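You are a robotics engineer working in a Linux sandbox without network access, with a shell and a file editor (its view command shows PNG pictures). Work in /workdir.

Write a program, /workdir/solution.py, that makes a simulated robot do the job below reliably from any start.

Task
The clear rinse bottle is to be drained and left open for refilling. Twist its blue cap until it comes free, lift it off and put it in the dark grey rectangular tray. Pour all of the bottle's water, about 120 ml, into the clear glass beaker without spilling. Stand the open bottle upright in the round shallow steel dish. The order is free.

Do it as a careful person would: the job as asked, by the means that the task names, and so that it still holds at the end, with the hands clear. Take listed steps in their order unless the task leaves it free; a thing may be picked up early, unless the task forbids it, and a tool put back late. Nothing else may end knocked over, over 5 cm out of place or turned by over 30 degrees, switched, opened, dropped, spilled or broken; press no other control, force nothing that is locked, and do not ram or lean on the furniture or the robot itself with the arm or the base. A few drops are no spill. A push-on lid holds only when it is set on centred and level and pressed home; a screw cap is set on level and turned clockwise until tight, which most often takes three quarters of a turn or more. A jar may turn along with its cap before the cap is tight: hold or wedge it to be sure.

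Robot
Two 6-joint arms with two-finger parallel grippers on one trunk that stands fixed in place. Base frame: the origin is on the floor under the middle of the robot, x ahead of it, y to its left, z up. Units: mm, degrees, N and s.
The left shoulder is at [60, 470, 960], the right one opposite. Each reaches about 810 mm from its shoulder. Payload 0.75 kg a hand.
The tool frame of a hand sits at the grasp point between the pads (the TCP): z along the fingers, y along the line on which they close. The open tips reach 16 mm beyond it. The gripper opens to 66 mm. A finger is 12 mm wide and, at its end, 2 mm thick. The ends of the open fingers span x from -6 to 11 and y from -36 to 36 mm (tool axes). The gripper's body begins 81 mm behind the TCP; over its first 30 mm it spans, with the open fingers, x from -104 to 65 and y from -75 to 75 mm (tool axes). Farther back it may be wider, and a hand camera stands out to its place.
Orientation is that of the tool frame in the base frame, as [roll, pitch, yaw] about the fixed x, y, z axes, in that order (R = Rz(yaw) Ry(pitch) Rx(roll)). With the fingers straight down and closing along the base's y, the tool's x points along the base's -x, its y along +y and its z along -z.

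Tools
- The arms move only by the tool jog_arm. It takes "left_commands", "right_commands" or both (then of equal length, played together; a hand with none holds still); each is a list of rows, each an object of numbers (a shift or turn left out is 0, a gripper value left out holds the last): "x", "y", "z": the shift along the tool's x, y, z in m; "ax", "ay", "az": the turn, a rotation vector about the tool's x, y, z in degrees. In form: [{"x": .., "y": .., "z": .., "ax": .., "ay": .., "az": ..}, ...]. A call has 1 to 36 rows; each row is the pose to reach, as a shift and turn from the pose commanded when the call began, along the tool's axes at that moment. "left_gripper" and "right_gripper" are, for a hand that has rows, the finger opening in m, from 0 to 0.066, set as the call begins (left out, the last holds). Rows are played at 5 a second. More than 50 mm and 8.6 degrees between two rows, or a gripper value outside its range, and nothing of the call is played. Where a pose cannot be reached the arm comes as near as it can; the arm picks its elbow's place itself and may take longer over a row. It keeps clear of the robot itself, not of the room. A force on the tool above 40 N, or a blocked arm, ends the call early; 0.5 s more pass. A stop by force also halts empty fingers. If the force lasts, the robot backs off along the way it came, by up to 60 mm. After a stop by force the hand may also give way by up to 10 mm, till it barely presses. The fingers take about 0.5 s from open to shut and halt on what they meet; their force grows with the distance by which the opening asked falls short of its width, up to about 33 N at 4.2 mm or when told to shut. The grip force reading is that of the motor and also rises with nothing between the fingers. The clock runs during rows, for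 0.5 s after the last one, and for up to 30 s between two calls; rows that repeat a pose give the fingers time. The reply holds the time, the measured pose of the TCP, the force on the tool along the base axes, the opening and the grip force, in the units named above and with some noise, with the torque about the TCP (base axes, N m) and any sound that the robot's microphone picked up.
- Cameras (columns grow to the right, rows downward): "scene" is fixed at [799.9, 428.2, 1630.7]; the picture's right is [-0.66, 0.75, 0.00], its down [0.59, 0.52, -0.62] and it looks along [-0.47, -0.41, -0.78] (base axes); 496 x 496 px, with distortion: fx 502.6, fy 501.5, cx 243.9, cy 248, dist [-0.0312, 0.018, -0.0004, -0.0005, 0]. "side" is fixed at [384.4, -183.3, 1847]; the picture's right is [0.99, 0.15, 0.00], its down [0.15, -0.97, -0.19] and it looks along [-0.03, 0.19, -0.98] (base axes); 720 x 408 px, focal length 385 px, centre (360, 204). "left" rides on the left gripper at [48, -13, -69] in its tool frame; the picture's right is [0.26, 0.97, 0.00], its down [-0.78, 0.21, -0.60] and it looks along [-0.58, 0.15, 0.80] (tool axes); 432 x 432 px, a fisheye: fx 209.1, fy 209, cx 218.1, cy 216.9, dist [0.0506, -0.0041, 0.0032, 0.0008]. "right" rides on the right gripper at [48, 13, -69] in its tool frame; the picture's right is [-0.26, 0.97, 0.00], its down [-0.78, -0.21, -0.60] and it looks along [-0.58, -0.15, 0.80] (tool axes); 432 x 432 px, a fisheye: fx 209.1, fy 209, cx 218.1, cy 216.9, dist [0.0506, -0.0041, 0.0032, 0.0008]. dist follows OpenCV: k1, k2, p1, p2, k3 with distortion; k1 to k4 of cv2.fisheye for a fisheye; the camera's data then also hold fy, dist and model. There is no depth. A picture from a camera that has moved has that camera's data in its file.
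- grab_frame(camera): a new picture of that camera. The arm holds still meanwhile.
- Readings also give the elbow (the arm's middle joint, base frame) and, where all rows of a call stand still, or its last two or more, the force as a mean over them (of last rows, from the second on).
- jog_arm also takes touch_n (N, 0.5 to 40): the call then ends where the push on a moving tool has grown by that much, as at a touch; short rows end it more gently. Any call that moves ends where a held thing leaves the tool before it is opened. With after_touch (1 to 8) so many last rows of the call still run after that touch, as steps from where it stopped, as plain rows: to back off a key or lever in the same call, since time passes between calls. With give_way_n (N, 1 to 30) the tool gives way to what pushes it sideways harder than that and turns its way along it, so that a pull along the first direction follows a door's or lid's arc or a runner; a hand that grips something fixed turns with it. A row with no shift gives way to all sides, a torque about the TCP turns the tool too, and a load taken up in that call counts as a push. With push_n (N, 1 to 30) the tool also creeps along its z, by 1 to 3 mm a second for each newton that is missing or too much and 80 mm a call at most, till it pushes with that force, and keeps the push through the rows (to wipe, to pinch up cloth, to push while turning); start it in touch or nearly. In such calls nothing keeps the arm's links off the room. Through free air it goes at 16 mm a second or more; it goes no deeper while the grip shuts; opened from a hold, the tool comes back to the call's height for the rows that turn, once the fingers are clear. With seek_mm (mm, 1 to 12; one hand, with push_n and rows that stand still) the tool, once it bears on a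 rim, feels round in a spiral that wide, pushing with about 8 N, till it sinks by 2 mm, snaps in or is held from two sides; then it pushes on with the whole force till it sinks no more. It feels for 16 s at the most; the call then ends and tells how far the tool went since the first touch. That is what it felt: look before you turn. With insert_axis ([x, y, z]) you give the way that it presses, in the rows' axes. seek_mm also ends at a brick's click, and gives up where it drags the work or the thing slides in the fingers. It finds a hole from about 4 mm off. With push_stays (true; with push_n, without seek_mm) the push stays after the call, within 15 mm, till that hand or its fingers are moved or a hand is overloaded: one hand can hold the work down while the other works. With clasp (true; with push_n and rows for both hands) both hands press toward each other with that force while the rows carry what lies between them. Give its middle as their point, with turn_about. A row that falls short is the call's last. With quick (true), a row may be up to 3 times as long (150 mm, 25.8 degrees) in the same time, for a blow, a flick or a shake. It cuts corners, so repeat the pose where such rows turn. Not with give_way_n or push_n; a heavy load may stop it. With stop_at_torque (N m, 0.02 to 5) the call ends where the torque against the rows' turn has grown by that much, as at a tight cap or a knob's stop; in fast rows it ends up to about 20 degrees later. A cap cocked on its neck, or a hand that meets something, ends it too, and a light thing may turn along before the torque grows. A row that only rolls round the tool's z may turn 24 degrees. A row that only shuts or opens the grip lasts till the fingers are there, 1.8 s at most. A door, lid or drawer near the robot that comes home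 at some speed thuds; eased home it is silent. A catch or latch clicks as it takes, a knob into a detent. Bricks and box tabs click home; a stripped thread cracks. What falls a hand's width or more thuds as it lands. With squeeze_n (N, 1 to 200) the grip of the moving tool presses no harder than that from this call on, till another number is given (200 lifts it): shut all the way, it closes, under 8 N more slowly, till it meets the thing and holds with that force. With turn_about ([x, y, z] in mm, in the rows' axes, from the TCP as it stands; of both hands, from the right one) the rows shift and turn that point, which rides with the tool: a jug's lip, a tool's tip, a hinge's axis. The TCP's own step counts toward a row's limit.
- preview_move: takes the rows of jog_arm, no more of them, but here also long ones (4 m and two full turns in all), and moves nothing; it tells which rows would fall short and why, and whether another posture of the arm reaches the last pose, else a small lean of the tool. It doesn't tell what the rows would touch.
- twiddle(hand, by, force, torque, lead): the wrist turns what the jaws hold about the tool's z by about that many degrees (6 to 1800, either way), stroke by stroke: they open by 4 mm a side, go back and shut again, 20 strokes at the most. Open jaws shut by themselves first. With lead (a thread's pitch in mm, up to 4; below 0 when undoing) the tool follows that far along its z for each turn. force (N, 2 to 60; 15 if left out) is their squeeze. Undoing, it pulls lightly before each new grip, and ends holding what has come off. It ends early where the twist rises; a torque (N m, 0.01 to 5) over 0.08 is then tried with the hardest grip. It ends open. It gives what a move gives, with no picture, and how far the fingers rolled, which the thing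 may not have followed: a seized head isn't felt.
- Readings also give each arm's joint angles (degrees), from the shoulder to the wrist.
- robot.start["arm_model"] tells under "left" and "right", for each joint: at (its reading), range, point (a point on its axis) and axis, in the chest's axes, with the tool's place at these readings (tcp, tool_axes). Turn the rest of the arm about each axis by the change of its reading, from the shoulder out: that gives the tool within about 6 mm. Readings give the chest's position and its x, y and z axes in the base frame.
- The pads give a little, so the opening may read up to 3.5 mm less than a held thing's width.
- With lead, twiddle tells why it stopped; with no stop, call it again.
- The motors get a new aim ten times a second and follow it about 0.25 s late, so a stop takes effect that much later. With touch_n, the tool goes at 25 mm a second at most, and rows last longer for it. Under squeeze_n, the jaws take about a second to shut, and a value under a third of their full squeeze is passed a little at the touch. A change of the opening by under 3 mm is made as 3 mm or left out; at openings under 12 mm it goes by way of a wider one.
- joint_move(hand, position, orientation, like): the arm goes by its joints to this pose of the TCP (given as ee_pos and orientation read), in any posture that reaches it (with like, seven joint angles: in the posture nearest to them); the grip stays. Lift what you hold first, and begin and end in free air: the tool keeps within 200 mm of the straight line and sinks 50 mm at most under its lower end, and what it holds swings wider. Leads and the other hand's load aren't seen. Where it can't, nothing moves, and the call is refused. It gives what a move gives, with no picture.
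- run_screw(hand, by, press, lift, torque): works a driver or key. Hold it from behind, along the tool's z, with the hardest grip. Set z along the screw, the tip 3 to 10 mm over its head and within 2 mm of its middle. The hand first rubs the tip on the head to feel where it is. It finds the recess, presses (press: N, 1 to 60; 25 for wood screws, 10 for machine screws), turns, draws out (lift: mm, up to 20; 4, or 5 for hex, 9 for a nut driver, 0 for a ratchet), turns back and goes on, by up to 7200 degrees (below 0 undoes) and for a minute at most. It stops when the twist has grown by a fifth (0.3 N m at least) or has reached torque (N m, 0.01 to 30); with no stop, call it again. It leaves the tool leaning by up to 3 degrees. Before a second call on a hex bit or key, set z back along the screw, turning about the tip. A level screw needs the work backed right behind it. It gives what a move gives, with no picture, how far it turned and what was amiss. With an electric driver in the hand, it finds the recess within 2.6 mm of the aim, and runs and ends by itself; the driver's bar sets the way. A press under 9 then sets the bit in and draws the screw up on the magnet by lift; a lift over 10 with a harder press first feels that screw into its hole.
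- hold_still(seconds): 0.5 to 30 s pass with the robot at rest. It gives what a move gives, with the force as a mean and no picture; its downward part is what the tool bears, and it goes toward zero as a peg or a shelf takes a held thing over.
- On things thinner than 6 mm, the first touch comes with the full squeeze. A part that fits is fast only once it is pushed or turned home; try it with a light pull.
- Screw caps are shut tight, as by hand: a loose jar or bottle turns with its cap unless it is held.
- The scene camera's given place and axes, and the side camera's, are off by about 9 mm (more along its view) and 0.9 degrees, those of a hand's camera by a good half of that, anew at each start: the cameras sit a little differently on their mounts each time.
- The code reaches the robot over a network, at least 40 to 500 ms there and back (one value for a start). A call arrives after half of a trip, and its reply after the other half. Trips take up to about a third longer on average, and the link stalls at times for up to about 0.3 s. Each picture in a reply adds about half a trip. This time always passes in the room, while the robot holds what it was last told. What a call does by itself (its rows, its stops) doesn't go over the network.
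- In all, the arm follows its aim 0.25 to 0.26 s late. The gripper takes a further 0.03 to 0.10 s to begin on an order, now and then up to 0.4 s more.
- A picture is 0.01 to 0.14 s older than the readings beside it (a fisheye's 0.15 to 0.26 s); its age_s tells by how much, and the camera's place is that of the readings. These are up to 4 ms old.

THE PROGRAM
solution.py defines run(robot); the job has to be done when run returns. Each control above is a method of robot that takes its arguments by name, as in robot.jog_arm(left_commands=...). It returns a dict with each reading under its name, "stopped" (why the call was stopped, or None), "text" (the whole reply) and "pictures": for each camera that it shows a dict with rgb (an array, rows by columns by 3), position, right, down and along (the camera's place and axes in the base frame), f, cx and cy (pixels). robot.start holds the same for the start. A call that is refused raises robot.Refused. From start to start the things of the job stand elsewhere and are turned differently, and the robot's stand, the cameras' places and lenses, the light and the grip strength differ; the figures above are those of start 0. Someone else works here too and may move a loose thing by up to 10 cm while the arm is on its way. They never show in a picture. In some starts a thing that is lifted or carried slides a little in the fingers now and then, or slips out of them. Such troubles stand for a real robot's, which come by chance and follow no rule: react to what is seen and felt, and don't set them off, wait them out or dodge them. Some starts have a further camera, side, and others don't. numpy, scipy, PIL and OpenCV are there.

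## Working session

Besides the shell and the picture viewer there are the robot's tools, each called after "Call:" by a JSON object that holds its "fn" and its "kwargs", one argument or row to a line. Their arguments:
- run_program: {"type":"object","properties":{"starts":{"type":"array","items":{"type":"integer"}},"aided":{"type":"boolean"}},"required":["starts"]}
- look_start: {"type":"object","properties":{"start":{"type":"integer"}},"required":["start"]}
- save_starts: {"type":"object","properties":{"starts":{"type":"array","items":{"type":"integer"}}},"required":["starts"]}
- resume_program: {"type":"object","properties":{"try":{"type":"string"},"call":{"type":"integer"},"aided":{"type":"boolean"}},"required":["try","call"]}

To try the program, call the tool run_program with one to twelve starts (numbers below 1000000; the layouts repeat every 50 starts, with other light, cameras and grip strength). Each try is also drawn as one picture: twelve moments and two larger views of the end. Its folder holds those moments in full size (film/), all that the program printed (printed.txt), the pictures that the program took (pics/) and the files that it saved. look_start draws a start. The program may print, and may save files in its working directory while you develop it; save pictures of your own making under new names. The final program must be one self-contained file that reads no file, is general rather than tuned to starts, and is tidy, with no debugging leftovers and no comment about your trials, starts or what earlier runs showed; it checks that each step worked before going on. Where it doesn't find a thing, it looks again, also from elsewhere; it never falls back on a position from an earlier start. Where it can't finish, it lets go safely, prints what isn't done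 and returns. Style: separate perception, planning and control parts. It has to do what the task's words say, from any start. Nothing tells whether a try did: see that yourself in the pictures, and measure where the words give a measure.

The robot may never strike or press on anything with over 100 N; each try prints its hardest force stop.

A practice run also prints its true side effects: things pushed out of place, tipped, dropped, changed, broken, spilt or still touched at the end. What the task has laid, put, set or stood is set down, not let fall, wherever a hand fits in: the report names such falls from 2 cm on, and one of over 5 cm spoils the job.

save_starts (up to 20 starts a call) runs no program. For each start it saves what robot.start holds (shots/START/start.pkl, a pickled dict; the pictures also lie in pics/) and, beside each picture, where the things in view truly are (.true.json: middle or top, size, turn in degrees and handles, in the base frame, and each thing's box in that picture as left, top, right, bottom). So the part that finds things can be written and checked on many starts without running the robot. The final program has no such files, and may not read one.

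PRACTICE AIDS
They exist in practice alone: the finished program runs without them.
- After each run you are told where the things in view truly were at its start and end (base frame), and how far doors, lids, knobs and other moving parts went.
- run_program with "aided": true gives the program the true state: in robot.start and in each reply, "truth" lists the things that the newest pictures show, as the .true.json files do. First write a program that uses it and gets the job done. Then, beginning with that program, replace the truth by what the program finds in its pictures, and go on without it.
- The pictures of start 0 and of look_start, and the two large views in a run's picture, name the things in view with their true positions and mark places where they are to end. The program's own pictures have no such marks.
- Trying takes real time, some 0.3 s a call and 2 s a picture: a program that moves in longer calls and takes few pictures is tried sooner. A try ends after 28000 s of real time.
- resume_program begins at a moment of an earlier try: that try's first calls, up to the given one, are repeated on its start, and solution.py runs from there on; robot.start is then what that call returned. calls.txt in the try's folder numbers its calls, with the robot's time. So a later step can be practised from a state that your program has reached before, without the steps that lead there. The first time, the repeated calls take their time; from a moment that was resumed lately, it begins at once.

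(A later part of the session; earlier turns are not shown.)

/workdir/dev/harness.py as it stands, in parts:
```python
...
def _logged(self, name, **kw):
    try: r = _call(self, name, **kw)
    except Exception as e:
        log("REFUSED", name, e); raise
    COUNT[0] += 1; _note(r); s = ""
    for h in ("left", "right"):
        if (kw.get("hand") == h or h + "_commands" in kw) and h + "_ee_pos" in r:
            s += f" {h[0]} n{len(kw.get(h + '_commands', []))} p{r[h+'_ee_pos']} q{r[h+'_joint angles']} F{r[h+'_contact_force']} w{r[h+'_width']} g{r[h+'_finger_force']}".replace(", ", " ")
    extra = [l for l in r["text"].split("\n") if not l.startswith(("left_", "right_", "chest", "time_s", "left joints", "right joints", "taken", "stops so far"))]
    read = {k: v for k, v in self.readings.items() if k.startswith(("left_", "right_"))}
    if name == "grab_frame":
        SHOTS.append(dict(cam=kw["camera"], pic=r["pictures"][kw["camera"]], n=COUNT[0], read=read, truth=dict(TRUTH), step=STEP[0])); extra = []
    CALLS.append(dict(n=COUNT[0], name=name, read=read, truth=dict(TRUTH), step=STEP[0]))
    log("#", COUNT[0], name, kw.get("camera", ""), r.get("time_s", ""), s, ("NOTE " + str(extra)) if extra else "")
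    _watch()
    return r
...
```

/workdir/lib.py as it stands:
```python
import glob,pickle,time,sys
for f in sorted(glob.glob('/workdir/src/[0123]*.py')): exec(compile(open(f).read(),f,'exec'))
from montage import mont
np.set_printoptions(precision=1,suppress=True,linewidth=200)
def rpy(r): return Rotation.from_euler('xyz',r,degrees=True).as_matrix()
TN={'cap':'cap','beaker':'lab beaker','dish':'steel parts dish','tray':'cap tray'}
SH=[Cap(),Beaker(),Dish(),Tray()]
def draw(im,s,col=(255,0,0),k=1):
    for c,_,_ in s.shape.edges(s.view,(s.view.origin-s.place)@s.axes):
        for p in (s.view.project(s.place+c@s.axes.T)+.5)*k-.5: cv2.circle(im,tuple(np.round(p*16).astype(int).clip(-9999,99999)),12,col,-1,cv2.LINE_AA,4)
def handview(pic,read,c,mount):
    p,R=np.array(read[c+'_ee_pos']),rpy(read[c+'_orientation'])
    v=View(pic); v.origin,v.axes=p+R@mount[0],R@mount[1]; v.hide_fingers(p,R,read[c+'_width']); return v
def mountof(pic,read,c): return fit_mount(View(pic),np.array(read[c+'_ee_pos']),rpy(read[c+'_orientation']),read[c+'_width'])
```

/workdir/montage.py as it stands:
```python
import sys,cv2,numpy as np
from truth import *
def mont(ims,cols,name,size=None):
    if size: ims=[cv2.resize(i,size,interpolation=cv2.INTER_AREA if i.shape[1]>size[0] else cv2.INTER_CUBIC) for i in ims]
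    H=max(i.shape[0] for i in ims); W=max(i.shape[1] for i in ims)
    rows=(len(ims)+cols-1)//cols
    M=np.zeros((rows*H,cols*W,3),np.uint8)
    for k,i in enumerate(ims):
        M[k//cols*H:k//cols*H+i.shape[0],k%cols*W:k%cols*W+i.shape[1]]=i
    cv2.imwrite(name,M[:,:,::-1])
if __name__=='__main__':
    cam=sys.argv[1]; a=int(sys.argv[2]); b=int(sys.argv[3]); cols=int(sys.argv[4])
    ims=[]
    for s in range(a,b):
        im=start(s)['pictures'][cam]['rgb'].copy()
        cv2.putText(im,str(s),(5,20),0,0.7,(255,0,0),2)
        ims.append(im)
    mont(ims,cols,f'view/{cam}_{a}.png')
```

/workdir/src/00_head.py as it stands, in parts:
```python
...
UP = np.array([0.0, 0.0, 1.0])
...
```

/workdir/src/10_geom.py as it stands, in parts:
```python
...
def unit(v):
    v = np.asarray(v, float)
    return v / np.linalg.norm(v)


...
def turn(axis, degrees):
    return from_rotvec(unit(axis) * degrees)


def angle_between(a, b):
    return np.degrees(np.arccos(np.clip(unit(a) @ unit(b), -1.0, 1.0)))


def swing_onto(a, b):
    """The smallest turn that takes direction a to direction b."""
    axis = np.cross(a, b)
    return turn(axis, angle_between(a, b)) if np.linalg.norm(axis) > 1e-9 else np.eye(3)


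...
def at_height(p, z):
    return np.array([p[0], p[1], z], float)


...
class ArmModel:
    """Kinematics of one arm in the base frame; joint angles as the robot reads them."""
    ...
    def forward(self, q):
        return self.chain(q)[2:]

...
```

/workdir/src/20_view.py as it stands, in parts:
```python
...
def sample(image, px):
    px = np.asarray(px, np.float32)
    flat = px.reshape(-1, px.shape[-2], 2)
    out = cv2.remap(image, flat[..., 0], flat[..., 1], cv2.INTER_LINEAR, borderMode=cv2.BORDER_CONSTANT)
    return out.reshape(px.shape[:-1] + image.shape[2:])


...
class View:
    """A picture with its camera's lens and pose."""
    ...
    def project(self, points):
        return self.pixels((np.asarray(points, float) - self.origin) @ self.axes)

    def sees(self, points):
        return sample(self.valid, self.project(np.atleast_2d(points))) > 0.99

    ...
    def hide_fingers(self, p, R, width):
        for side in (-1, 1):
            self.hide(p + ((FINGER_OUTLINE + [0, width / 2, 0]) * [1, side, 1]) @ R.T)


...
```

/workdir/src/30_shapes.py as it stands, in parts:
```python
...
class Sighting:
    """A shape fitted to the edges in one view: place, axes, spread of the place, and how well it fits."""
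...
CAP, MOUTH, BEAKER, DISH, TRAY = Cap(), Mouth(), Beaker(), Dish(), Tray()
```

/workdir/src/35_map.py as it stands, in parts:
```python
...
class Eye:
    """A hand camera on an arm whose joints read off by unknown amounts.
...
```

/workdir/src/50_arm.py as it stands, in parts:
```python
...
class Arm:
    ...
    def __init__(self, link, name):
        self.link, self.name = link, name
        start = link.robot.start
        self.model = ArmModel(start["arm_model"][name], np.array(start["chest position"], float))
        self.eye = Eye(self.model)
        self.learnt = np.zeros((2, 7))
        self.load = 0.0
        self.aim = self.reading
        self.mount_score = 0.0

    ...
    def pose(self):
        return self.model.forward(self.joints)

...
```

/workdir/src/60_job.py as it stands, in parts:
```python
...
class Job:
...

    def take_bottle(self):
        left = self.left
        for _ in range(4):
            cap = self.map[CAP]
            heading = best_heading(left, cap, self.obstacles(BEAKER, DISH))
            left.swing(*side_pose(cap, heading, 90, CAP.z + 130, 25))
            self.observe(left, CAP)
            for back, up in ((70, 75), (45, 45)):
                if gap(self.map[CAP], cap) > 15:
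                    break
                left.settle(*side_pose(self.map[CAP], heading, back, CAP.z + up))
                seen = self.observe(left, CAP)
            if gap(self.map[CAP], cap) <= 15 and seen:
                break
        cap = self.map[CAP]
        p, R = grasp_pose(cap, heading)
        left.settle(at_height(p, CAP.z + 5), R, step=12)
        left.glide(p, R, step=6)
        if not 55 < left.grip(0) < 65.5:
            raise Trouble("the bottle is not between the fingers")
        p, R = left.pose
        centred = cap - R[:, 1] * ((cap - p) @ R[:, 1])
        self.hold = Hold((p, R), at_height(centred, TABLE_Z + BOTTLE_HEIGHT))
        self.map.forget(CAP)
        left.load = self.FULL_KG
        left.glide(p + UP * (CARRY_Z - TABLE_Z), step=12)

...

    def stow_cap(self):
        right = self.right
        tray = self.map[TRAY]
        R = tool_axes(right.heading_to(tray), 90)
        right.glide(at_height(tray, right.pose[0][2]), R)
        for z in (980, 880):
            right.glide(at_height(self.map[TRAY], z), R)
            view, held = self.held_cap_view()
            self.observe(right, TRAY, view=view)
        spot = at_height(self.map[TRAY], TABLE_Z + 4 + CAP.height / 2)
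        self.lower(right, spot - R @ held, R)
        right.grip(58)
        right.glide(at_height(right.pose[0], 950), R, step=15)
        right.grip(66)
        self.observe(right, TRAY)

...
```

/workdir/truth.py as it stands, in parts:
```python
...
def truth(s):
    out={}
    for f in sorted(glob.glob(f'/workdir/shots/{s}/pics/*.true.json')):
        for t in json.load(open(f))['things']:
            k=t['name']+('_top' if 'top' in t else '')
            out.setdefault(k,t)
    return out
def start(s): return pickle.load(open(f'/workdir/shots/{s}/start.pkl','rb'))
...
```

View /workdir/view/a.png

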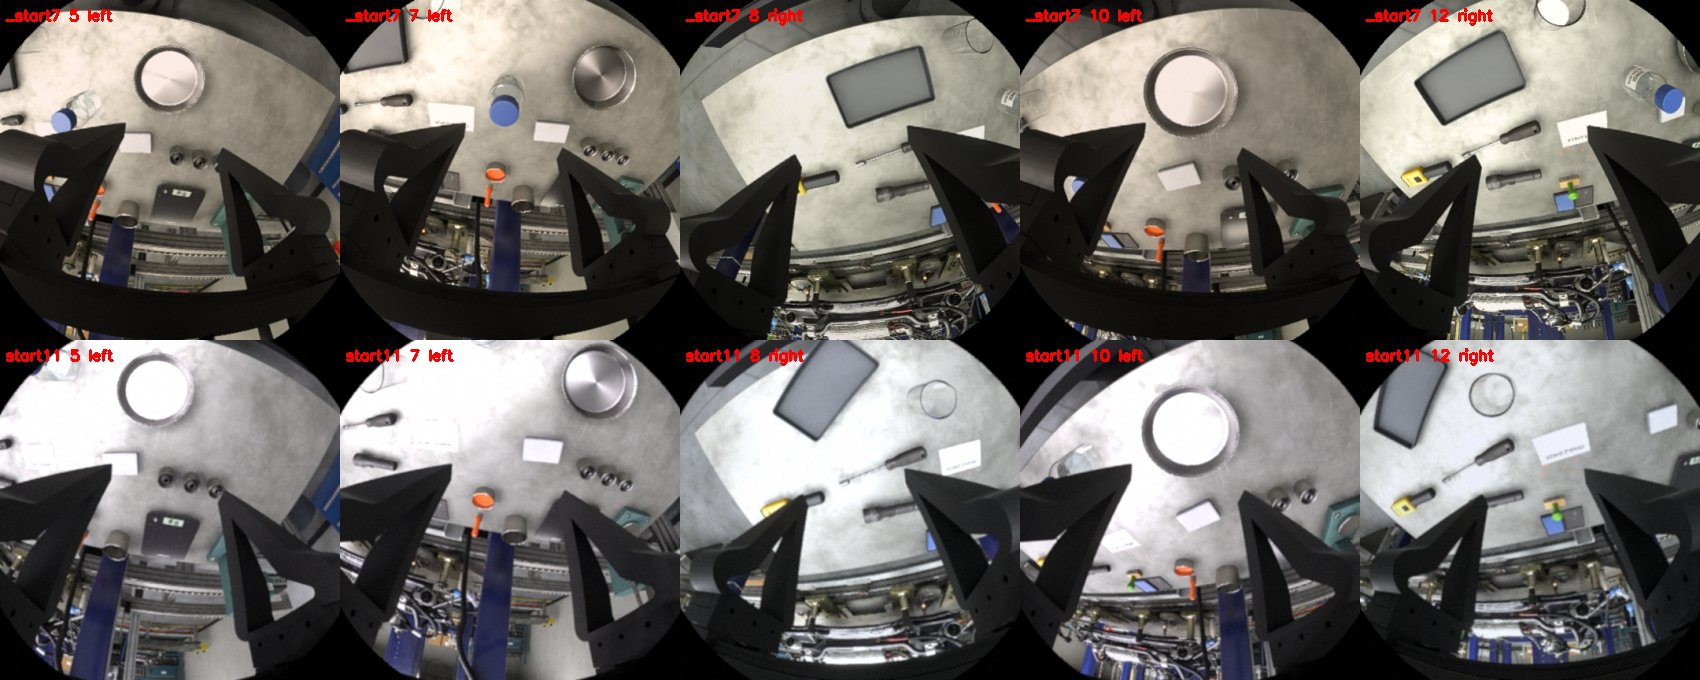

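```bash
cd /workdir && cat truth.py | head -30; python3 - <<'E'
from truth import *
import numpy as np, json, glob
np.set_printoptions(precision=0,suppress=True,linewidth=200)
rows=[]
for s in range(50):
    T={}
    for f in glob.glob(f'shots/{s}/pics/*.true.json'):
        d=json.load(open(f))
        for t in (d if isinstance(d,list) else d.get('things',d.get('truth',[]))):
            T[t['name']]=t
    rows.append([T[n]['centre'][:2] if n in T else [np.nan]*2 for n in ('lab bottle','lab beaker','steel parts dish','cap tray')])
    if s==0: print({k:(v.get('centre') or v.get('top'),v.get('size')) for k,v in T.items()})
A=np.array(rows,float)
for i,n in enumerate(('bottle','beaker','dish','tray')): print(n,np.nanmin(A[:,i],0),np.nanmax(A[:,i],0))
for s in range(50): print(s,A[s].ravel(), end=' | ' if s%2==0 else '\n')
E
```

```text
import json,glob,pickle,os
import numpy as np
def truth(s):
    out={}
    for f in sorted(glob.glob(f'/workdir/shots/{s}/pics/*.true.json')):
        for t in json.load(open(f))['things']:
            k=t['name']+('_top' if 'top' in t else '')
            out.setdefault(k,t)
    return out
def start(s): return pickle.load(open(f'/workdir/shots/{s}/start.pkl','rb'))
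if __name__=='__main__':
  for s in range(60):
    if not os.path.exists(f'shots/{s}'): continue
    t=truth(s); d=start(s)
    print(s,[c for c in d['pictures']][3:], ' | '.join(f"{k[-6:]} {[int(x) for x in v['centre']]} {[int(x) for x in v.get('size',[])]}"+(f" y{v['yaw']:.0f}" if 'tray' in k else '') for k,v in sorted(t.items()) if 'centre' in v))
{'lab bottle': ([565.0, 152.0, 848.0], [70.0, 70.0, 136.0]), 'cap': ([565.0, 152.0, 909.0], [47.0, 47.0, 26.0]), 'cap tray': ([406.0, -272.0, 792.0], [220.0, 130.0, 25.0]), 'lab beaker': ([488.0, -69.0, 827.0], [75.0, 71.0, 95.0]), 'nut dish': ([442.0, 316.0, 794.0], [94.0, 94.0]), 'steel parts dish': ([442.0, 316.0, 801.0], [150.0, 146.0, 42.0])}Traceback (most recent call last):
  File "<stdin>", line 11, in <module>
KeyError: 'centre'
```

```bash
cd /workdir && python3 - <<'E'
from truth import *
import numpy as np, json, glob
np.set_printoptions(precision=0,suppress=True,linewidth=200)
rows=[]
for s in range(50):
    T=truth(s)
    rows.append([T[n]['centre'][:2] if n in T else [np.nan]*2 for n in ('lab bottle','lab beaker','steel parts dish','cap tray')])
A=np.array(rows,float)
for i,n in enumerate(('bottle','beaker','dish','tray')): print(n,np.nanmin(A[:,i],0),np.nanmax(A[:,i],0))
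for s in range(50): print(s,A[s].ravel(), end=' | ' if s%2==0 else '\n')
print(truth(0)); print(set(k for s in range(60) for k in truth(s)))
E
```

```text
bottle [299. -39.] [565. 173.]
beaker [ 277. -213.] [543.  46.]
dish [287. 114.] [487. 459.]
tray [ 309. -456.] [ 513. -202.]
0 [ 565.  152.  488.  -69.  442.  316.  406. -272.] | 1 [ 358.  122.  380.  -57.  397.  331.  366. -388.]
2 [ 476.    5.  436. -105.  402.  303.  470. -357.] | 3 [ 415.   86.  509.  -79.  340.  291.  381. -330.]
4 [ 446.   65.  385.  -79.  468.  234.  405. -329.] | 5 [ 374.  -30.  429. -159.  463.  280.  327. -394.]
6 [ 482.   15.  448. -103.  361.  244.  388. -373.] | 7 [ 500.  105.  334.  -55.   nan   nan  416. -256.]
8 [ 505.   18.  471. -213.  403.  192.  471. -419.] | 9 [ 426.   74.  376.  -67.  383.  431.  336. -326.]
10 [ 413.   32.  420. -172.  405.  231.  485. -351.] | 11 [ 316.   31.  395. -169.  356.  246.  309. -367.]
12 [ 373.  116.  355. -110.  428.  374.  443. -282.] | 13 [ 382.  103.  395.  -22.  310.  270.  328. -382.]
14 [ 513.   10.  426. -129.  400.  331.  369. -324.] | 15 [ 357.  102.  397.  -46.  388.  395.  390. -251.]
16 [ 507.  -30.  346. -114.  426.  241.  366. -304.] | 17 [ 401.   -4.  533.  -54.  393.  324.  441. -413.]
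18 [ 418.  -39.  407. -163.  389.  114.  468. -445.] | 19 [ 392.  138.  505.   -9.  366.  329.  391. -351.]
20 [ 435.  129.  445.   -4.  354.  326.  376. -315.] | 21 [ 431.   61.  448.  -75.  428.  342.  355. -370.]
22 [ 527.   49.  515.  -38.   nan   nan  431. -202.] | 23 [ 484.    0.  479. -165.  457.  210.  416. -456.]
24 [ 338.  136.  410.  -25.  410.  357.  434. -255.] | 25 [ 351.   -9.  510.  -10.   nan   nan  406. -317.]
26 [444.  13. 332. -48. 354. 241.  nan  nan] | 27 [ 336.  153.  347.    6.  399.  395.  322. -294.]
28 [ 355.   43.  312.  -71.  342.  274.  324. -441.] | 29 [538.  90. 513. -67.  nan  nan  nan  nan]
30 [ 375.  143.  431.  -59.  378.  296.  399. -370.] | 31 [ 378.  135.  425.   -8.  442.  276.  408. -326.]
32 [465.  56. 340. -22. 385. 286.  nan  nan] | 33 [ 305.   11.  427.   27.  287.  216.  336. -280.]
34 [ 437.   14.  308.  -59.  295.  157.  392. -343.] | 35 [ 431.   74.  406.  -45.  484.  309.  381. -245.]
36 [ 370.  123.  421.   -1.  453.  459.  513. -279.] | 37 [ 521.   43.  404.  -44.  383.  258.  387. -353.]
38 [406.  82. 543. -83. 487. 304.  nan  nan] | 39 [ 505.   34.  454. -102.   nan   nan  431. -384.]
40 [ 386.  160.  343.  -27.  389.  388.  366. -339.] | 41 [ 434.  116.  493.  -51.  380.  399.  379. -328.]
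42 [ 482.   81.  516.  -28.  401.  282.  428. -234.] | 43 [466. 173. 481. -34. 422. 382.  nan  nan]
44 [ 543.  140.  453.   27.  402.  359.  379. -348.] | 45 [ 418.   71.  313.  -95.  324.  234.  329. -316.]
46 [ 319.   47.  342.  -87.  309.  241.  345. -377.] | 47 [ 299.  131.  463.   46.  358.  279.  359. -380.]
48 [ 455.  139.  415.   25.  437.  302.  333. -275.] | 49 [ 345.   61.  277.  -63.  292.  268.  319. -219.]
{'lab bottle': {'name': 'lab bottle', 'centre': [565.0, 152.0, 848.0], 'size': [70.0, 70.0, 136.0], 'yaw': 143.0, 'tilt': 0, 'foot_top_z': [780.0, 916.0], 'box': [153, 198, 189, 244]}, 'cap': {'name': 'cap', 'centre': [565.0, 152.0, 909.0], 'size': [47.0, 47.0, 26.0], 'yaw': 143.0, 'tilt': 0, 'foot_top_z': [896.0, 922.0], 'box': [152, 234, 178, 259]}, 'cap tray_top': {'name': 'cap tray', 'top': [406.0, -272.0, 784.0], 'size': [214.0, 124.0], 'yaw': 56.0}, 'lab beaker': {'name': 'lab beaker', 'centre': [488.0, -69.0, 827.0], 'size': [75.0, 71.0, 95.0], 'yaw': 88.0, 'tilt': 0, 'foot_top_z': [780.0, 875.0], 'box': [56, 147, 107, 176]}, 'nut dish_top': {'name': 'nut dish', 'top': [442.0, 316.0, 794.0], 'size': [94.0, 94.0], 'yaw': -30.0}, 'cap tray': {'name': 'cap tray', 'centre': [406.0, -272.0, 792.0], 'size': [220.0, 130.0, 25.0], 'yaw': 56.0, 'tilt': 0, 'foot_top_z': [780.0, 805.0], 'box': [-24, 42, 85, 179]}, 'steel parts dish': {'name': 'steel parts dish', 'centre': [442.0, 316.0, 801.0], 'size': [150.0, 146.0, 42.0], 'yaw': -30.0, 'tilt': 0, 'foot_top_z': [780.0, 822.0], 'box': [223, 158, 293, 221]}}
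{'call switch', 'nut dish_top', 'felt wiping block', 'right bench drawer', 'left bench drawer', 'mains switch', 'cap tray_top', 'cap', 'cap tray', 'lab beaker', 'index card', 'nut driver', 'emergency stop button', 'reset button', 'steel parts dish', 'suspension bush', 'recall button', 'lab bottle'}
```

```bash
cd /workdir && cat > z.py <<'E'
from lib import *
ims=[]
for run in ('014_start0','014_start1','014_start2','014_start3','014_start4','014_start6','014_start9','014_start11'):
    D=pickle.load(open(f'runs/{run}/shots.pkl','rb')); S=D['shots']
    for s in [x for x in S if x['cam']=='left' and x['step']=='survey'][1:3]:
        v=View(s['pic']); v.origin,v.axes=s['origin'],s['axes']
        c=at_height(S[-1]['truth']['steel parts dish']['centre'],810); px=v.project(c); r=int(1.45*74*209/np.linalg.norm(c-v.origin))
        x,y=int(px[0])-r,int(px[1])-r; im=cv2.copyMakeBorder(s['pic']['rgb'],100,100,100,100,0)[y+100:y+100+2*r,x+100:x+100+2*r]
        ims.append(cv2.resize(im,(300,300),interpolation=cv2.INTER_CUBIC))
mont(ims[:12],6,'view/a.png')
E
python3 z.py
```

```text
(no output)
```

View /workdir/view/a.png

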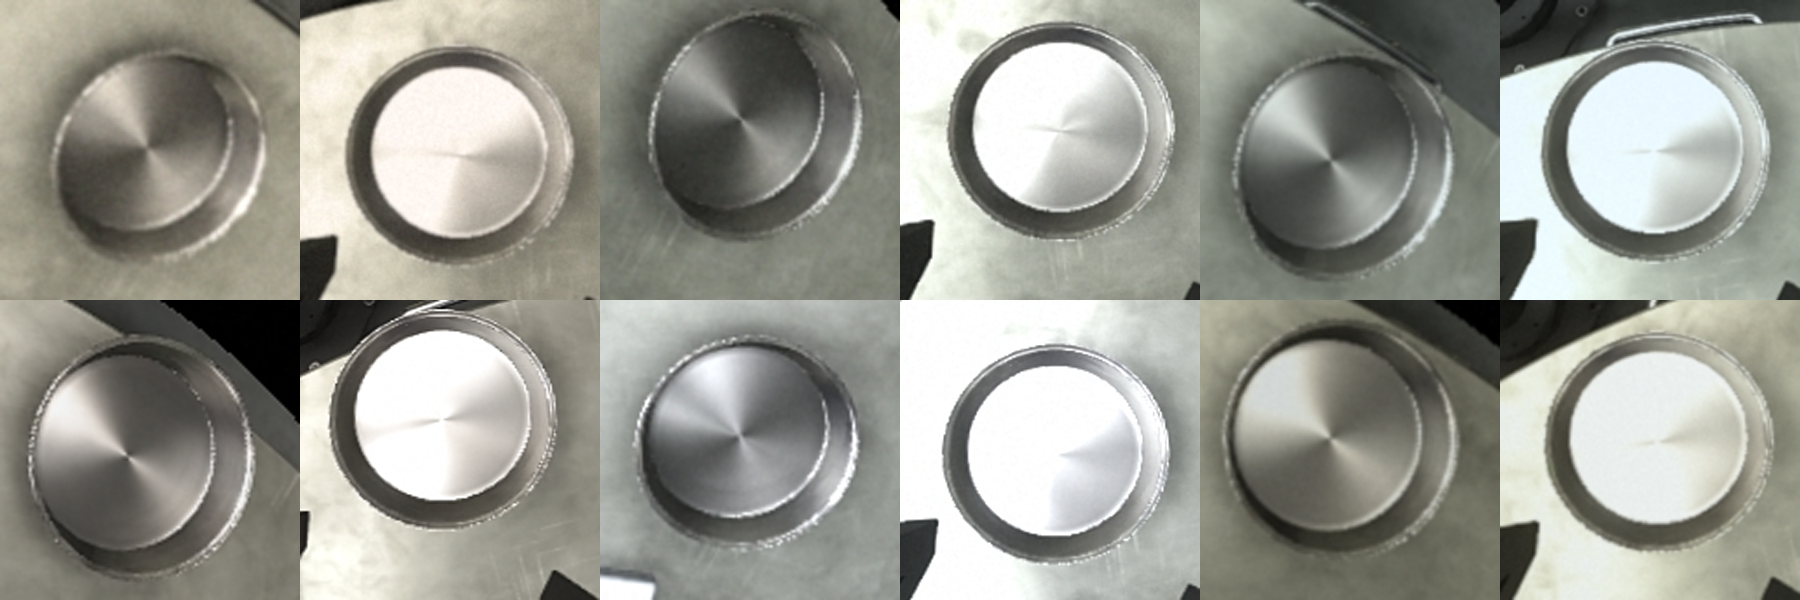

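```bash
cd /workdir && cat > t_cal.py <<'E'
from lib import *
import copy
runs=sys.argv[1:] or ['013_start5']+[f'014_start{i}' for i in (0,1,2,3,4,6,9,10)]
SHP={'cap':CAP,'lab beaker':BEAKER,'steel parts dish':DISH,'cap tray':TRAY}
obs=[]; models=[]
for ri,run in enumerate(runs):
    D=pickle.load(open(f'runs/{run}/shots.pkl','rb')); st=D['start']; S=D['shots']
    M={h:ArmModel(st['arm_model'][h],np.array(st['chest position'],float)) for h in ('left','right')}
    mounts={h:[s for s in S if s['cam']==h][-1]['mount'] for h in M}; errs={h:[s for s in S if s['cam']==h][-1]['errors'] for h in M}
    models.append((M,mounts,errs))
    T0={}
    for s in S[::-1]: T0.update(s['truth'])
    for s in S:
        if s['cam']=='scene' or s['step'] not in ('survey','take_bottle','stow_cap','pour'): continue
        h=s['cam']; e=Eye(M[h]); e.mount=mounts[h]; e.errors=errs[h].copy(); q=np.array(s['read'][h+'_joint angles'],float)
        v=View(s['pic']); v.origin,v.axes=e.pose(q); v.hide_fingers(*M[h].forward(q+e.errors[:7]),s['read'][h+'_width'])
        for n,sh in SHP.items():
            if n=='cap' and s['step'] not in ('survey','take_bottle'): continue
            t=T0[n]; c=at_height(t['centre'],sh.z); way=v.origin-c
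            if np.linalg.norm(way)>420 or unit(way)[2]<sh.steepness or not v.sees(c)[0]: continue
            g=Sighting(sh,v,c,turn(UP,t['yaw']) if sh is TRAY else np.eye(3),(9,6,3,2))
            if g.shown<0.85 or g.quality<sh.doubt: continue
            local=(g.place-v.origin)@v.axes
            obs.append(dict(ri=ri,h=h,q=q,n=n,c=c,local=local,spread=v.axes.T@g.spread@v.axes+np.outer(local,local)*0.006**2+np.eye(3)*(0.5+sh.blur**2),qual=g.quality,step=s['step'],call=s['n']))
names=list(SHP)
def res(x,full=False):
    sc=x[:4]; dz=x[4:8]; E=x[8:].reshape(-1,2,13); out=[]; raw=[]
    for o in obs:
        M,mo,_=models[o['ri']]; e=Eye(M[o['h']]); e.mount=mo[o['h']]; e.errors=E[o['ri'],int(o['h']=='right')]
        org,ax=e.pose(o['q']); k=names.index(o['n']); m=o['local']*(1+sc[k]/100)-(o['c']+UP*dz[k]-org)@ax
        out.append(o['L']@m); raw.append(ax@m)
    if full: return np.array(raw)
    return np.r_[np.concatenate(out),(E/Eye.SPREAD).ravel(),dz/3]
for o in obs: o['L']=np.linalg.cholesky(np.linalg.inv(o['spread'])).T
x=np.r_[np.zeros(8),np.concatenate([np.r_[m[2]['left'],m[2]['right']] for m in models])]
from scipy.sparse import lil_matrix
Sp=lil_matrix((3*len(obs)+len(x)-4,len(x)),dtype=int)
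for i,o in enumerate(obs):
    Sp[3*i:3*i+3,:8]=1; k=8+26*o['ri']+13*(o['h']=='right'); Sp[3*i:3*i+3,k:k+13]=1
for i in range(len(x)-8): Sp[3*len(obs)+i,8+i]=1
for i in range(4): Sp[3*len(obs)+len(x)-8+i,4+i]=1
f=least_squares(res,x,jac_sparsity=Sp,loss='soft_l1',max_nfev=25,x_scale='jac')
np.set_printoptions(precision=2)
print(len(obs),'scale %',dict(zip(names,f.x[:4].round(2))),'dz',f.x[4:8]); raw=res(f.x,True)
for n in names:
    for h in ('left','right'):
        k=[i for i,o in enumerate(obs) if o['n']==n and o['h']==h]
        if k: print(n,h,len(k),'mean',raw[k].mean(0),'sd',raw[k].std(0),'q',np.mean([obs[i]['qual'] for i in k]).round(2))
E=f.x[8:].reshape(-1,2,13); np.set_printoptions(precision=1)
for r,e,m in zip(runs,E,models): print(r,'L',e[0][:10],'R',e[1][:10])
print('mean',E.mean(0),'\nsd',E.std(0))
E
time python3 t_cal.py
```

```text
227 scale % {'cap': np.float64(-0.86), 'lab beaker': np.float64(-0.95), 'steel parts dish': np.float64(-0.86), 'cap tray': np.float64(0.22)} dz [ 1.05  0.88  2.71 -2.26]
cap left 78 mean [ 0.13 -0.09  0.12] sd [1.11 1.39 1.2 ] q 0.93
cap right 11 mean [0.05 0.46 0.2 ] sd [0.68 2.79 1.04] q 1.0
lab beaker left 8 mean [-0.36 -0.37  0.52] sd [1.16 1.74 1.94] q 0.88
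lab beaker right 72 mean [-0.35 -0.01 -0.01] sd [0.84 1.85 2.49] q 0.9
steel parts dish left 22 mean [-1.44  0.65 -1.04] sd [2.84 2.86 5.8 ] q 0.74
cap tray right 36 mean [ 0.19 -0.26  0.11] sd [1.78 1.67 1.37] q 0.94
013_start5 L [ 0.8 -0.8  0.   0.4 -2.  -0.5  8.8  0.4 -0.2 -0. ] R [ 0.  -0.7  0.   0.4  0.1 -0.3  0.6 -0.2 -0.1  0. ]
014_start0 L [ 0.3 -0.5  0.   0.3 -0.8 -1.2  1.5 -0.   0.6 -0.1] R [ 0.8 -0.   0.  -0.2 -3.   0.3  0.8 -0.2 -0.2 -0.1]
014_start1 L [ 1.   0.5  0.  -1.1 -3.5  1.2 -3.3  1.  -0.   0.1] R [-0.9 -0.4  0.   0.1  2.5  0.4  0.7 -0.  -0.2  0.1]
014_start2 L [-1.  -0.5  0.   0.5  2.8 -0.2  1.7  0.1  0.1 -0.1] R [-1.4 -0.6  0.   1.2  1.4  0.6 -3.7 -0.1 -0.3 -0.1]
014_start3 L [-0.8  0.5  0.  -1.3 -1.   3.1  1.5  1.1 -0.   0.1] R [-0.9 -0.1  0.  -0.1  1.7  0.3 -0.5  0.2 -0.3 -0. ]
014_start4 L [ 0.  -0.5  0.   0.5 -0.5 -0.9  1.6  0.5  0.2 -0.1] R [ 0.7 -0.1  0.  -0.  -1.5 -0.3 -2.8 -0.1 -0.1 -0.1]
014_start6 L [ 0.1 -0.3  0.  -0.1 -1.   0.3 -0.5  0.7 -0.1  0. ] R [ 0.4 -0.3  0.   0.1 -1.3  0.3 -0.3  0.  -0.3 -0. ]
014_start9 L [-0.3 -0.3  0.  -0.5  0.3  1.4 -4.7  0.7 -0.6  0.1] R [ 1.3 -0.4  0.  -0.5 -0.9 -1.6 -0.8 -0.  -0.3 -0. ]
014_start10 L [ 1.  -0.4  0.   0.1 -1.5 -1.  -2.7 -0.  -0.   0.1] R [-0.3 -0.4  0.   0.5  1.7 -0.3  0.6  0.1 -0.3 -0.1]
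mean [[ 0.1 -0.3  0.  -0.1 -0.8  0.3  0.4  0.5 -0.   0.   0.1 -0.1 -0.2]
 [-0.  -0.3  0.   0.2  0.1 -0.1 -0.6 -0.  -0.2 -0.  -0.3  0.  -0.1]] 
sd [[0.7 0.4 0.  0.7 1.6 1.3 3.7 0.4 0.3 0.1 0.3 0.3 0.6]
 [0.9 0.2 0.  0.5 1.8 0.6 1.5 0.1 0.1 0.1 0.2 0.3 0.7]]
real	1m6.525s
user	1m6.145s
sys	0m0.408s
```

```bash
cd /workdir && cat > z.py <<'E'
from lib import *
ims=[]
for run in ('014_start0','014_start1','014_start2','014_start3','014_start4','014_start6','014_start9','014_start10'):
    D=pickle.load(open(f'runs/{run}/shots.pkl','rb')); S=D['shots']; st=D['start']
    M=ArmModel(st['arm_model']['left'],np.array(st['chest position'],float)); L=[s for s in S if s['cam']=='left']
    e=Eye(M); e.mount=L[-1]['mount']; e.errors=L[-1]['errors']
    for s in [x for x in L if x['step']=='survey'][1:3]:
        v=View(s['pic']); v.origin,v.axes=e.pose(np.array(s['read']['left_joint angles']))
        c=at_height(S[-1]['truth']['steel parts dish']['centre'],822)
        g=Sighting(DISH,v,c,np.eye(3)); 
        a=np.radians(np.arange(0,360,2.)); r=np.arange(45,85,0.25)
        row=[]
        for z in (822,782):
            P=at_height(g.place,z+g.place[2]-822)+np.stack([r[:,None]*np.cos(a),r[:,None]*np.sin(a),0*r[:,None]*a],-1)
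            im=np.dstack([sample(s['pic']['rgb'][...,k].copy(),v.project(P)) for k in range(3)])
            im=im.copy()
            for rr in (50,60,70,80): im[int((rr-45)*4),::6]=(255,0,0)
            row.append(im)
        ims.append(np.hstack(row))
mont(ims,4,'view/a.png')
E
python3 z.py
```

```text
(no output)
```

View /workdir/view/a.png

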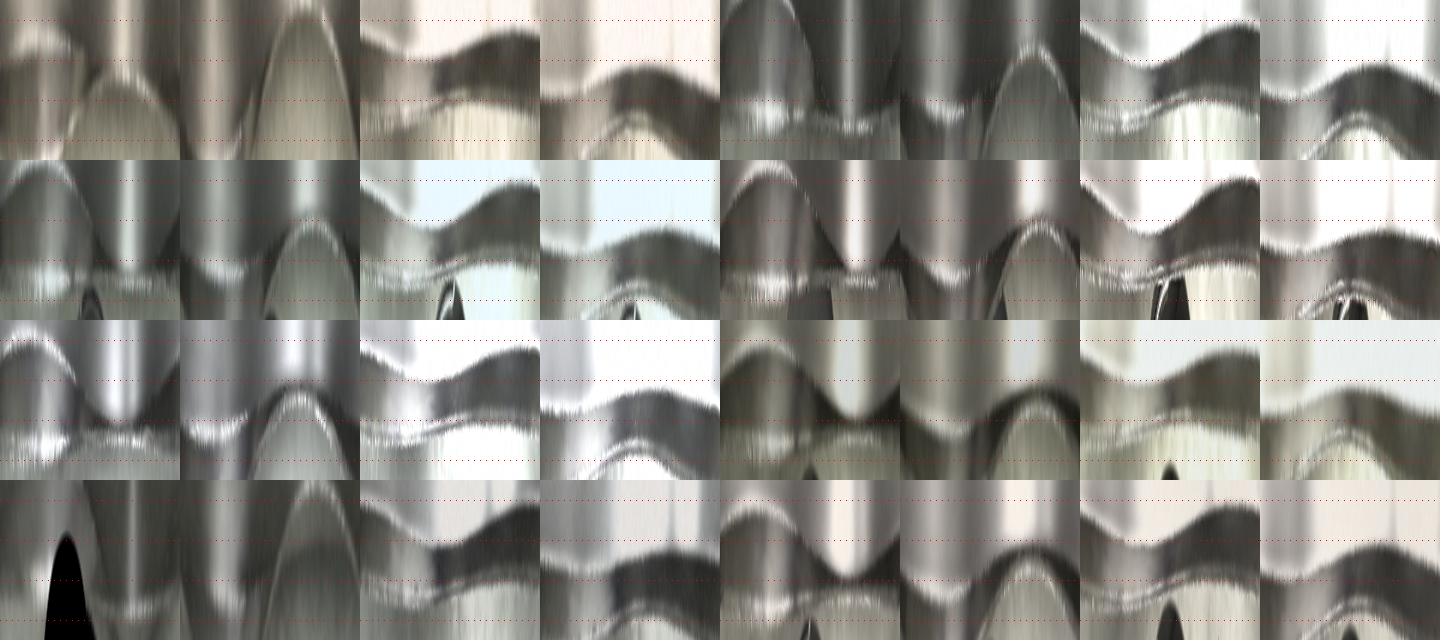

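```bash
cd /workdir && cat > z.py <<'E'
from lib import *
a=[];b=[]
for run in ('014_start0','014_start1','014_start2','014_start3','014_start9'):
    D=pickle.load(open(f'runs/{run}/shots.pkl','rb')); S=D['shots']
    s=[x for x in S if x['cam']=='scene'][0]; a.append(s['pic']['rgb'])
    s=[x for x in S if x['cam']=='right' and x['step']=='stand_bottle'][0]; b.append(s['pic']['rgb'])
mont(a+b,5,'view/a.png',(360,360))
from truth import start
P=np.array([start(s)['pictures']['scene']['position'] for s in range(60)]); print(P.min(0),P.max(0)); print(np.sort(P[:,1]).round())
vis=[]
for s in range(60):
    v=View(start(s)['pictures']['scene']); vis.append([v.sees(np.array([x,y,822.]))[0] for x,y in ((290,110),(290,460),(490,110),(490,460),(400,300),(400,-80),(400,-330))])
print(np.mean(vis,0))
E
python3 z.py
```

```text
[ -433.9 -1038.8  1417.3] [1677.   975.  1992.9]
[-1039. -1034.  -924.  -915.  -856.  -813.  -811.  -796.  -792.  -756.  -752.  -745.  -740.  -731.  -725.  -704.  -694.  -693.  -681.  -675.  -673.  -666.  -602.  -592.  -567.  -556.  -531.  -470.
  -463.  -462.  -428.  -408.  -387.  -356.  -345.  -337.  -304.  -286.  -270.  -263.  -248.  -218.  -207.  -206.  -108.    25.   164.   347.   361.   368.   411.   428.   470.   485.   513.   683.
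   728.   746.   947.   975.]
[1.  0.9 1.  0.8 1.  1.  1. ]
```

View /workdir/view/a.png

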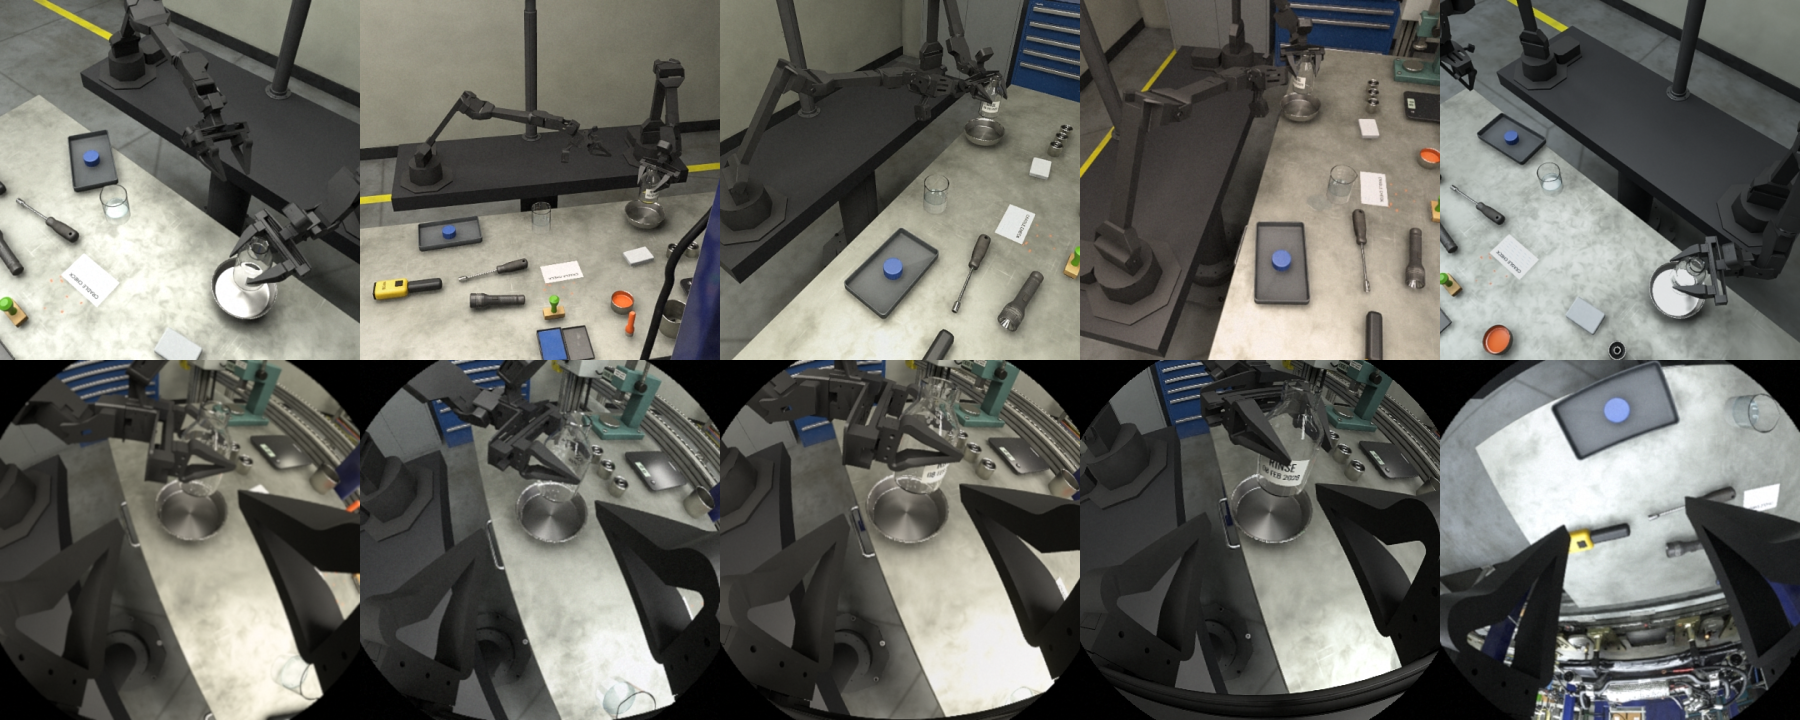

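```bash
cd /workdir && cat > z.py <<'E'
from lib import *
ims=[]
for run in ['013_start5']+[f'014_start{i}' for i in (0,1,2,3,4,6,9,10)]:
    D=pickle.load(open(f'runs/{run}/shots.pkl','rb')); S=D['shots']; st=D['start']
    M=ArmModel(st['arm_model']['left'],np.array(st['chest position'],float)); eL=[s for s in S if s['cam']=='left' and s['step']=='take_bottle'][-1]['errors']
    C=[c for c in D['calls'] if c['step']=='take_bottle' and c['read']['left_width']<65][0]
    ax=UP@M.forward(np.array(C['read']['left_joint angles'])+eL[:7])[1]
    for s in [x for x in S if x['cam']=='right' and x['step']=='pour'][1:3]:
        v=View(s['pic']); v.origin,v.axes=s['origin'],s['axes']
        p,R=M.forward(np.array(s['read']['left_joint angles'])+eL[:7]); a=R@ax
        m=np.array(s['truth']['lab bottle']['centre'])+68*a; b=at_height(s['truth']['lab beaker']['centre'],875)
        gb=Sighting(BEAKER,v,b,np.eye(3)); g=Sighting(MOUTH,v,m+gb.place-b,swing_onto(UP,a),(6,4,3,2))
        u=unit(m-v.origin); d=g.place-m-(gb.place-b)
        print(run,s['n'],'tilt',round(angle_between(a,UP)),s['truth']['lab bottle']['tilt'],'beaker',gb.place-b,round(gb.quality,2),'mouth',g.place-m,round(g.quality,2),'rel',d,'along',round(d@u,1),'across',d-u*(d@u),'range',round(np.linalg.norm(m-v.origin)),'face',round(angle_between(-u,a)))
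        x,y=(v.project(m)-[60,45]).astype(int); k=3; im=cv2.resize(s['pic']['rgb'],None,fx=k,fy=k,interpolation=cv2.INTER_CUBIC); 
        raw=im[y*k:y*k+330,x*k:x*k+330].copy(); draw(im,g,k=k); draw(im,gb,(0,255,0),k); ims.append(im[y*k:y*k+330,x*k:x*k+330])
mont(ims[:15],5,'view/a.png')
E
python3 z.py
```

```text
013_start5 90 tilt 61 61 beaker [-1.3 -4.5 -3.6] 0.89 mouth [ 17.3   6.3 -14. ] 0.94 rel [ 18.6  10.8 -10.4] along 23.7 across [ 2.1 -2.7 -0. ] range 244 face 3
013_start5 92 tilt 90 91 beaker [-0.3 -2.9 -3.6] 0.85 mouth [-1.5 -4.3 -4. ] 0.61 rel [-1.1 -1.4 -0.4] along -1.3 across [-0.3 -0.7 -1.1] range 239 face 31
014_start0 110 tilt 61 61 beaker [ 0.8 -1.9  0.8] 0.73 mouth [ 18.   11.6 -11.9] 0.92 rel [ 17.2  13.5 -12.7] along 25.3 across [ 0.9 -1.6 -0.8] range 226 face 4
014_start0 112 tilt 91 91 beaker [-0.4 -2.  -0.6] 0.83 mouth [ 16.8  11.1 -14.1] 0.67 rel [ 17.1  13.1 -13.5] along 25.4 across [ 1.3 -1.3  0.1] range 228 face 33
014_start1 102 tilt 61 61 beaker [-4.1 -4.8  2.6] 0.84 mouth [ 15.2  14.5 -13.2] 0.92 rel [ 19.3  19.4 -15.8] along 31.5 across [ 1.  -1.9 -1.5] range 240 face 7
014_start1 104 tilt 91 91 beaker [-3.3 -2.7  0.5] 0.9 mouth [ 11.   13.2 -12.4] 0.71 rel [ 14.3  16.  -12.9] along 25.0 across [ 0.4 -0.5 -0.2] range 234 face 33
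014_start2 108 tilt 60 60 beaker [-5.3 -3.4  0.4] 0.9 mouth [ 12.2   9.3 -11.1] 0.98 rel [ 17.4  12.7 -11.5] along 24.3 across [ 1.4 -2.1 -0.7] range 236 face 4
014_start2 110 tilt 90 91 beaker [-6.1 -3.4  0.3] 0.85 mouth [-0.1  0.5 -6.6] 0.58 rel [ 6.   3.9 -6.9] along 9.6 across [-0.  -1.7 -1.9] range 236 face 32
014_start3 92 tilt 50 50 beaker [-10.6  -2.5  -4.3] 0.83 mouth [ 9.2 12.3 -9.1] 1.0 rel [19.8 14.8 -4.7] along 25.1 across [ 1.2 -1.   1.1] range 222 face 27
014_start3 94 tilt 61 61 beaker [-5.9  0.9 -0.2] 0.81 mouth [ 10.9  14.7 -11.4] 0.96 rel [ 16.8  13.8 -11.2] along 24.5 across [0.2 0.2 0.6] range 238 face 7
014_start4 107 tilt 60 60 beaker [-1.1 -4.2 -0.2] 0.87 mouth [ 15.4  15.1 -12.9] 0.96 rel [ 16.5  19.3 -12.7] along 28.4 across [-0.7  0.6 -0. ] range 237 face 8
014_start4 109 tilt 90 90 beaker [-1.1 -3.3  1.8] 0.86 mouth [ 7.1  7.2 -7.9] 0.7 rel [ 8.2 10.5 -9.8] along 16.4 across [-1.1 -0.  -1.2] range 235 face 34
014_start6 88 tilt 60 61 beaker [-4.3 -3.1 -2.5] 0.79 mouth [ 14.5  12.5 -16.9] 0.96 rel [ 18.8  15.6 -14.4] along 28.3 across [ 0.8 -1.9 -1.4] range 227 face 2
014_start6 90 tilt 91 91 beaker [-1.7 -1.2 -0.7] 0.87 mouth [-3.5 -2.6 -1.2] 0.64 rel [-1.8 -1.4 -0.5] along -1.6 across [-0.8 -0.4 -1.3] range 218 face 34
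014_start9 115 tilt 50 51 beaker [ 6.9 -0.3 -0.5] 0.95 mouth [4.6 1.2 0.3] 0.62 rel [-2.4  1.5  0.9] along -0.5 across [-2.1  1.8  0.8] range 207 face 31
014_start9 119 tilt 50 51 beaker [ 7.9 -2.3 -0.8] 0.94 mouth [ 6.7  0.7 -0.4] 0.64 rel [-1.2  3.   0.4] along 1.5 across [-2.1  1.9  0.7] range 208 face 30
014_start10 87 tilt 61 61 beaker [-3.1 -4.1  3.8] 0.88 mouth [ 19.3  11.8 -12.5] 0.9 rel [ 22.4  15.9 -16.4] along 31.9 across [-0.1 -1.1 -1.4] range 241 face 4
014_start10 89 tilt 91 90 beaker [-3.6 -4.1 -1.3] 0.92 mouth [  6.    4.5 -10.8] 0.6 rel [ 9.6  8.5 -9.6] along 15.9 across [-1.2  0.4 -1.3] range 242 face 32
```

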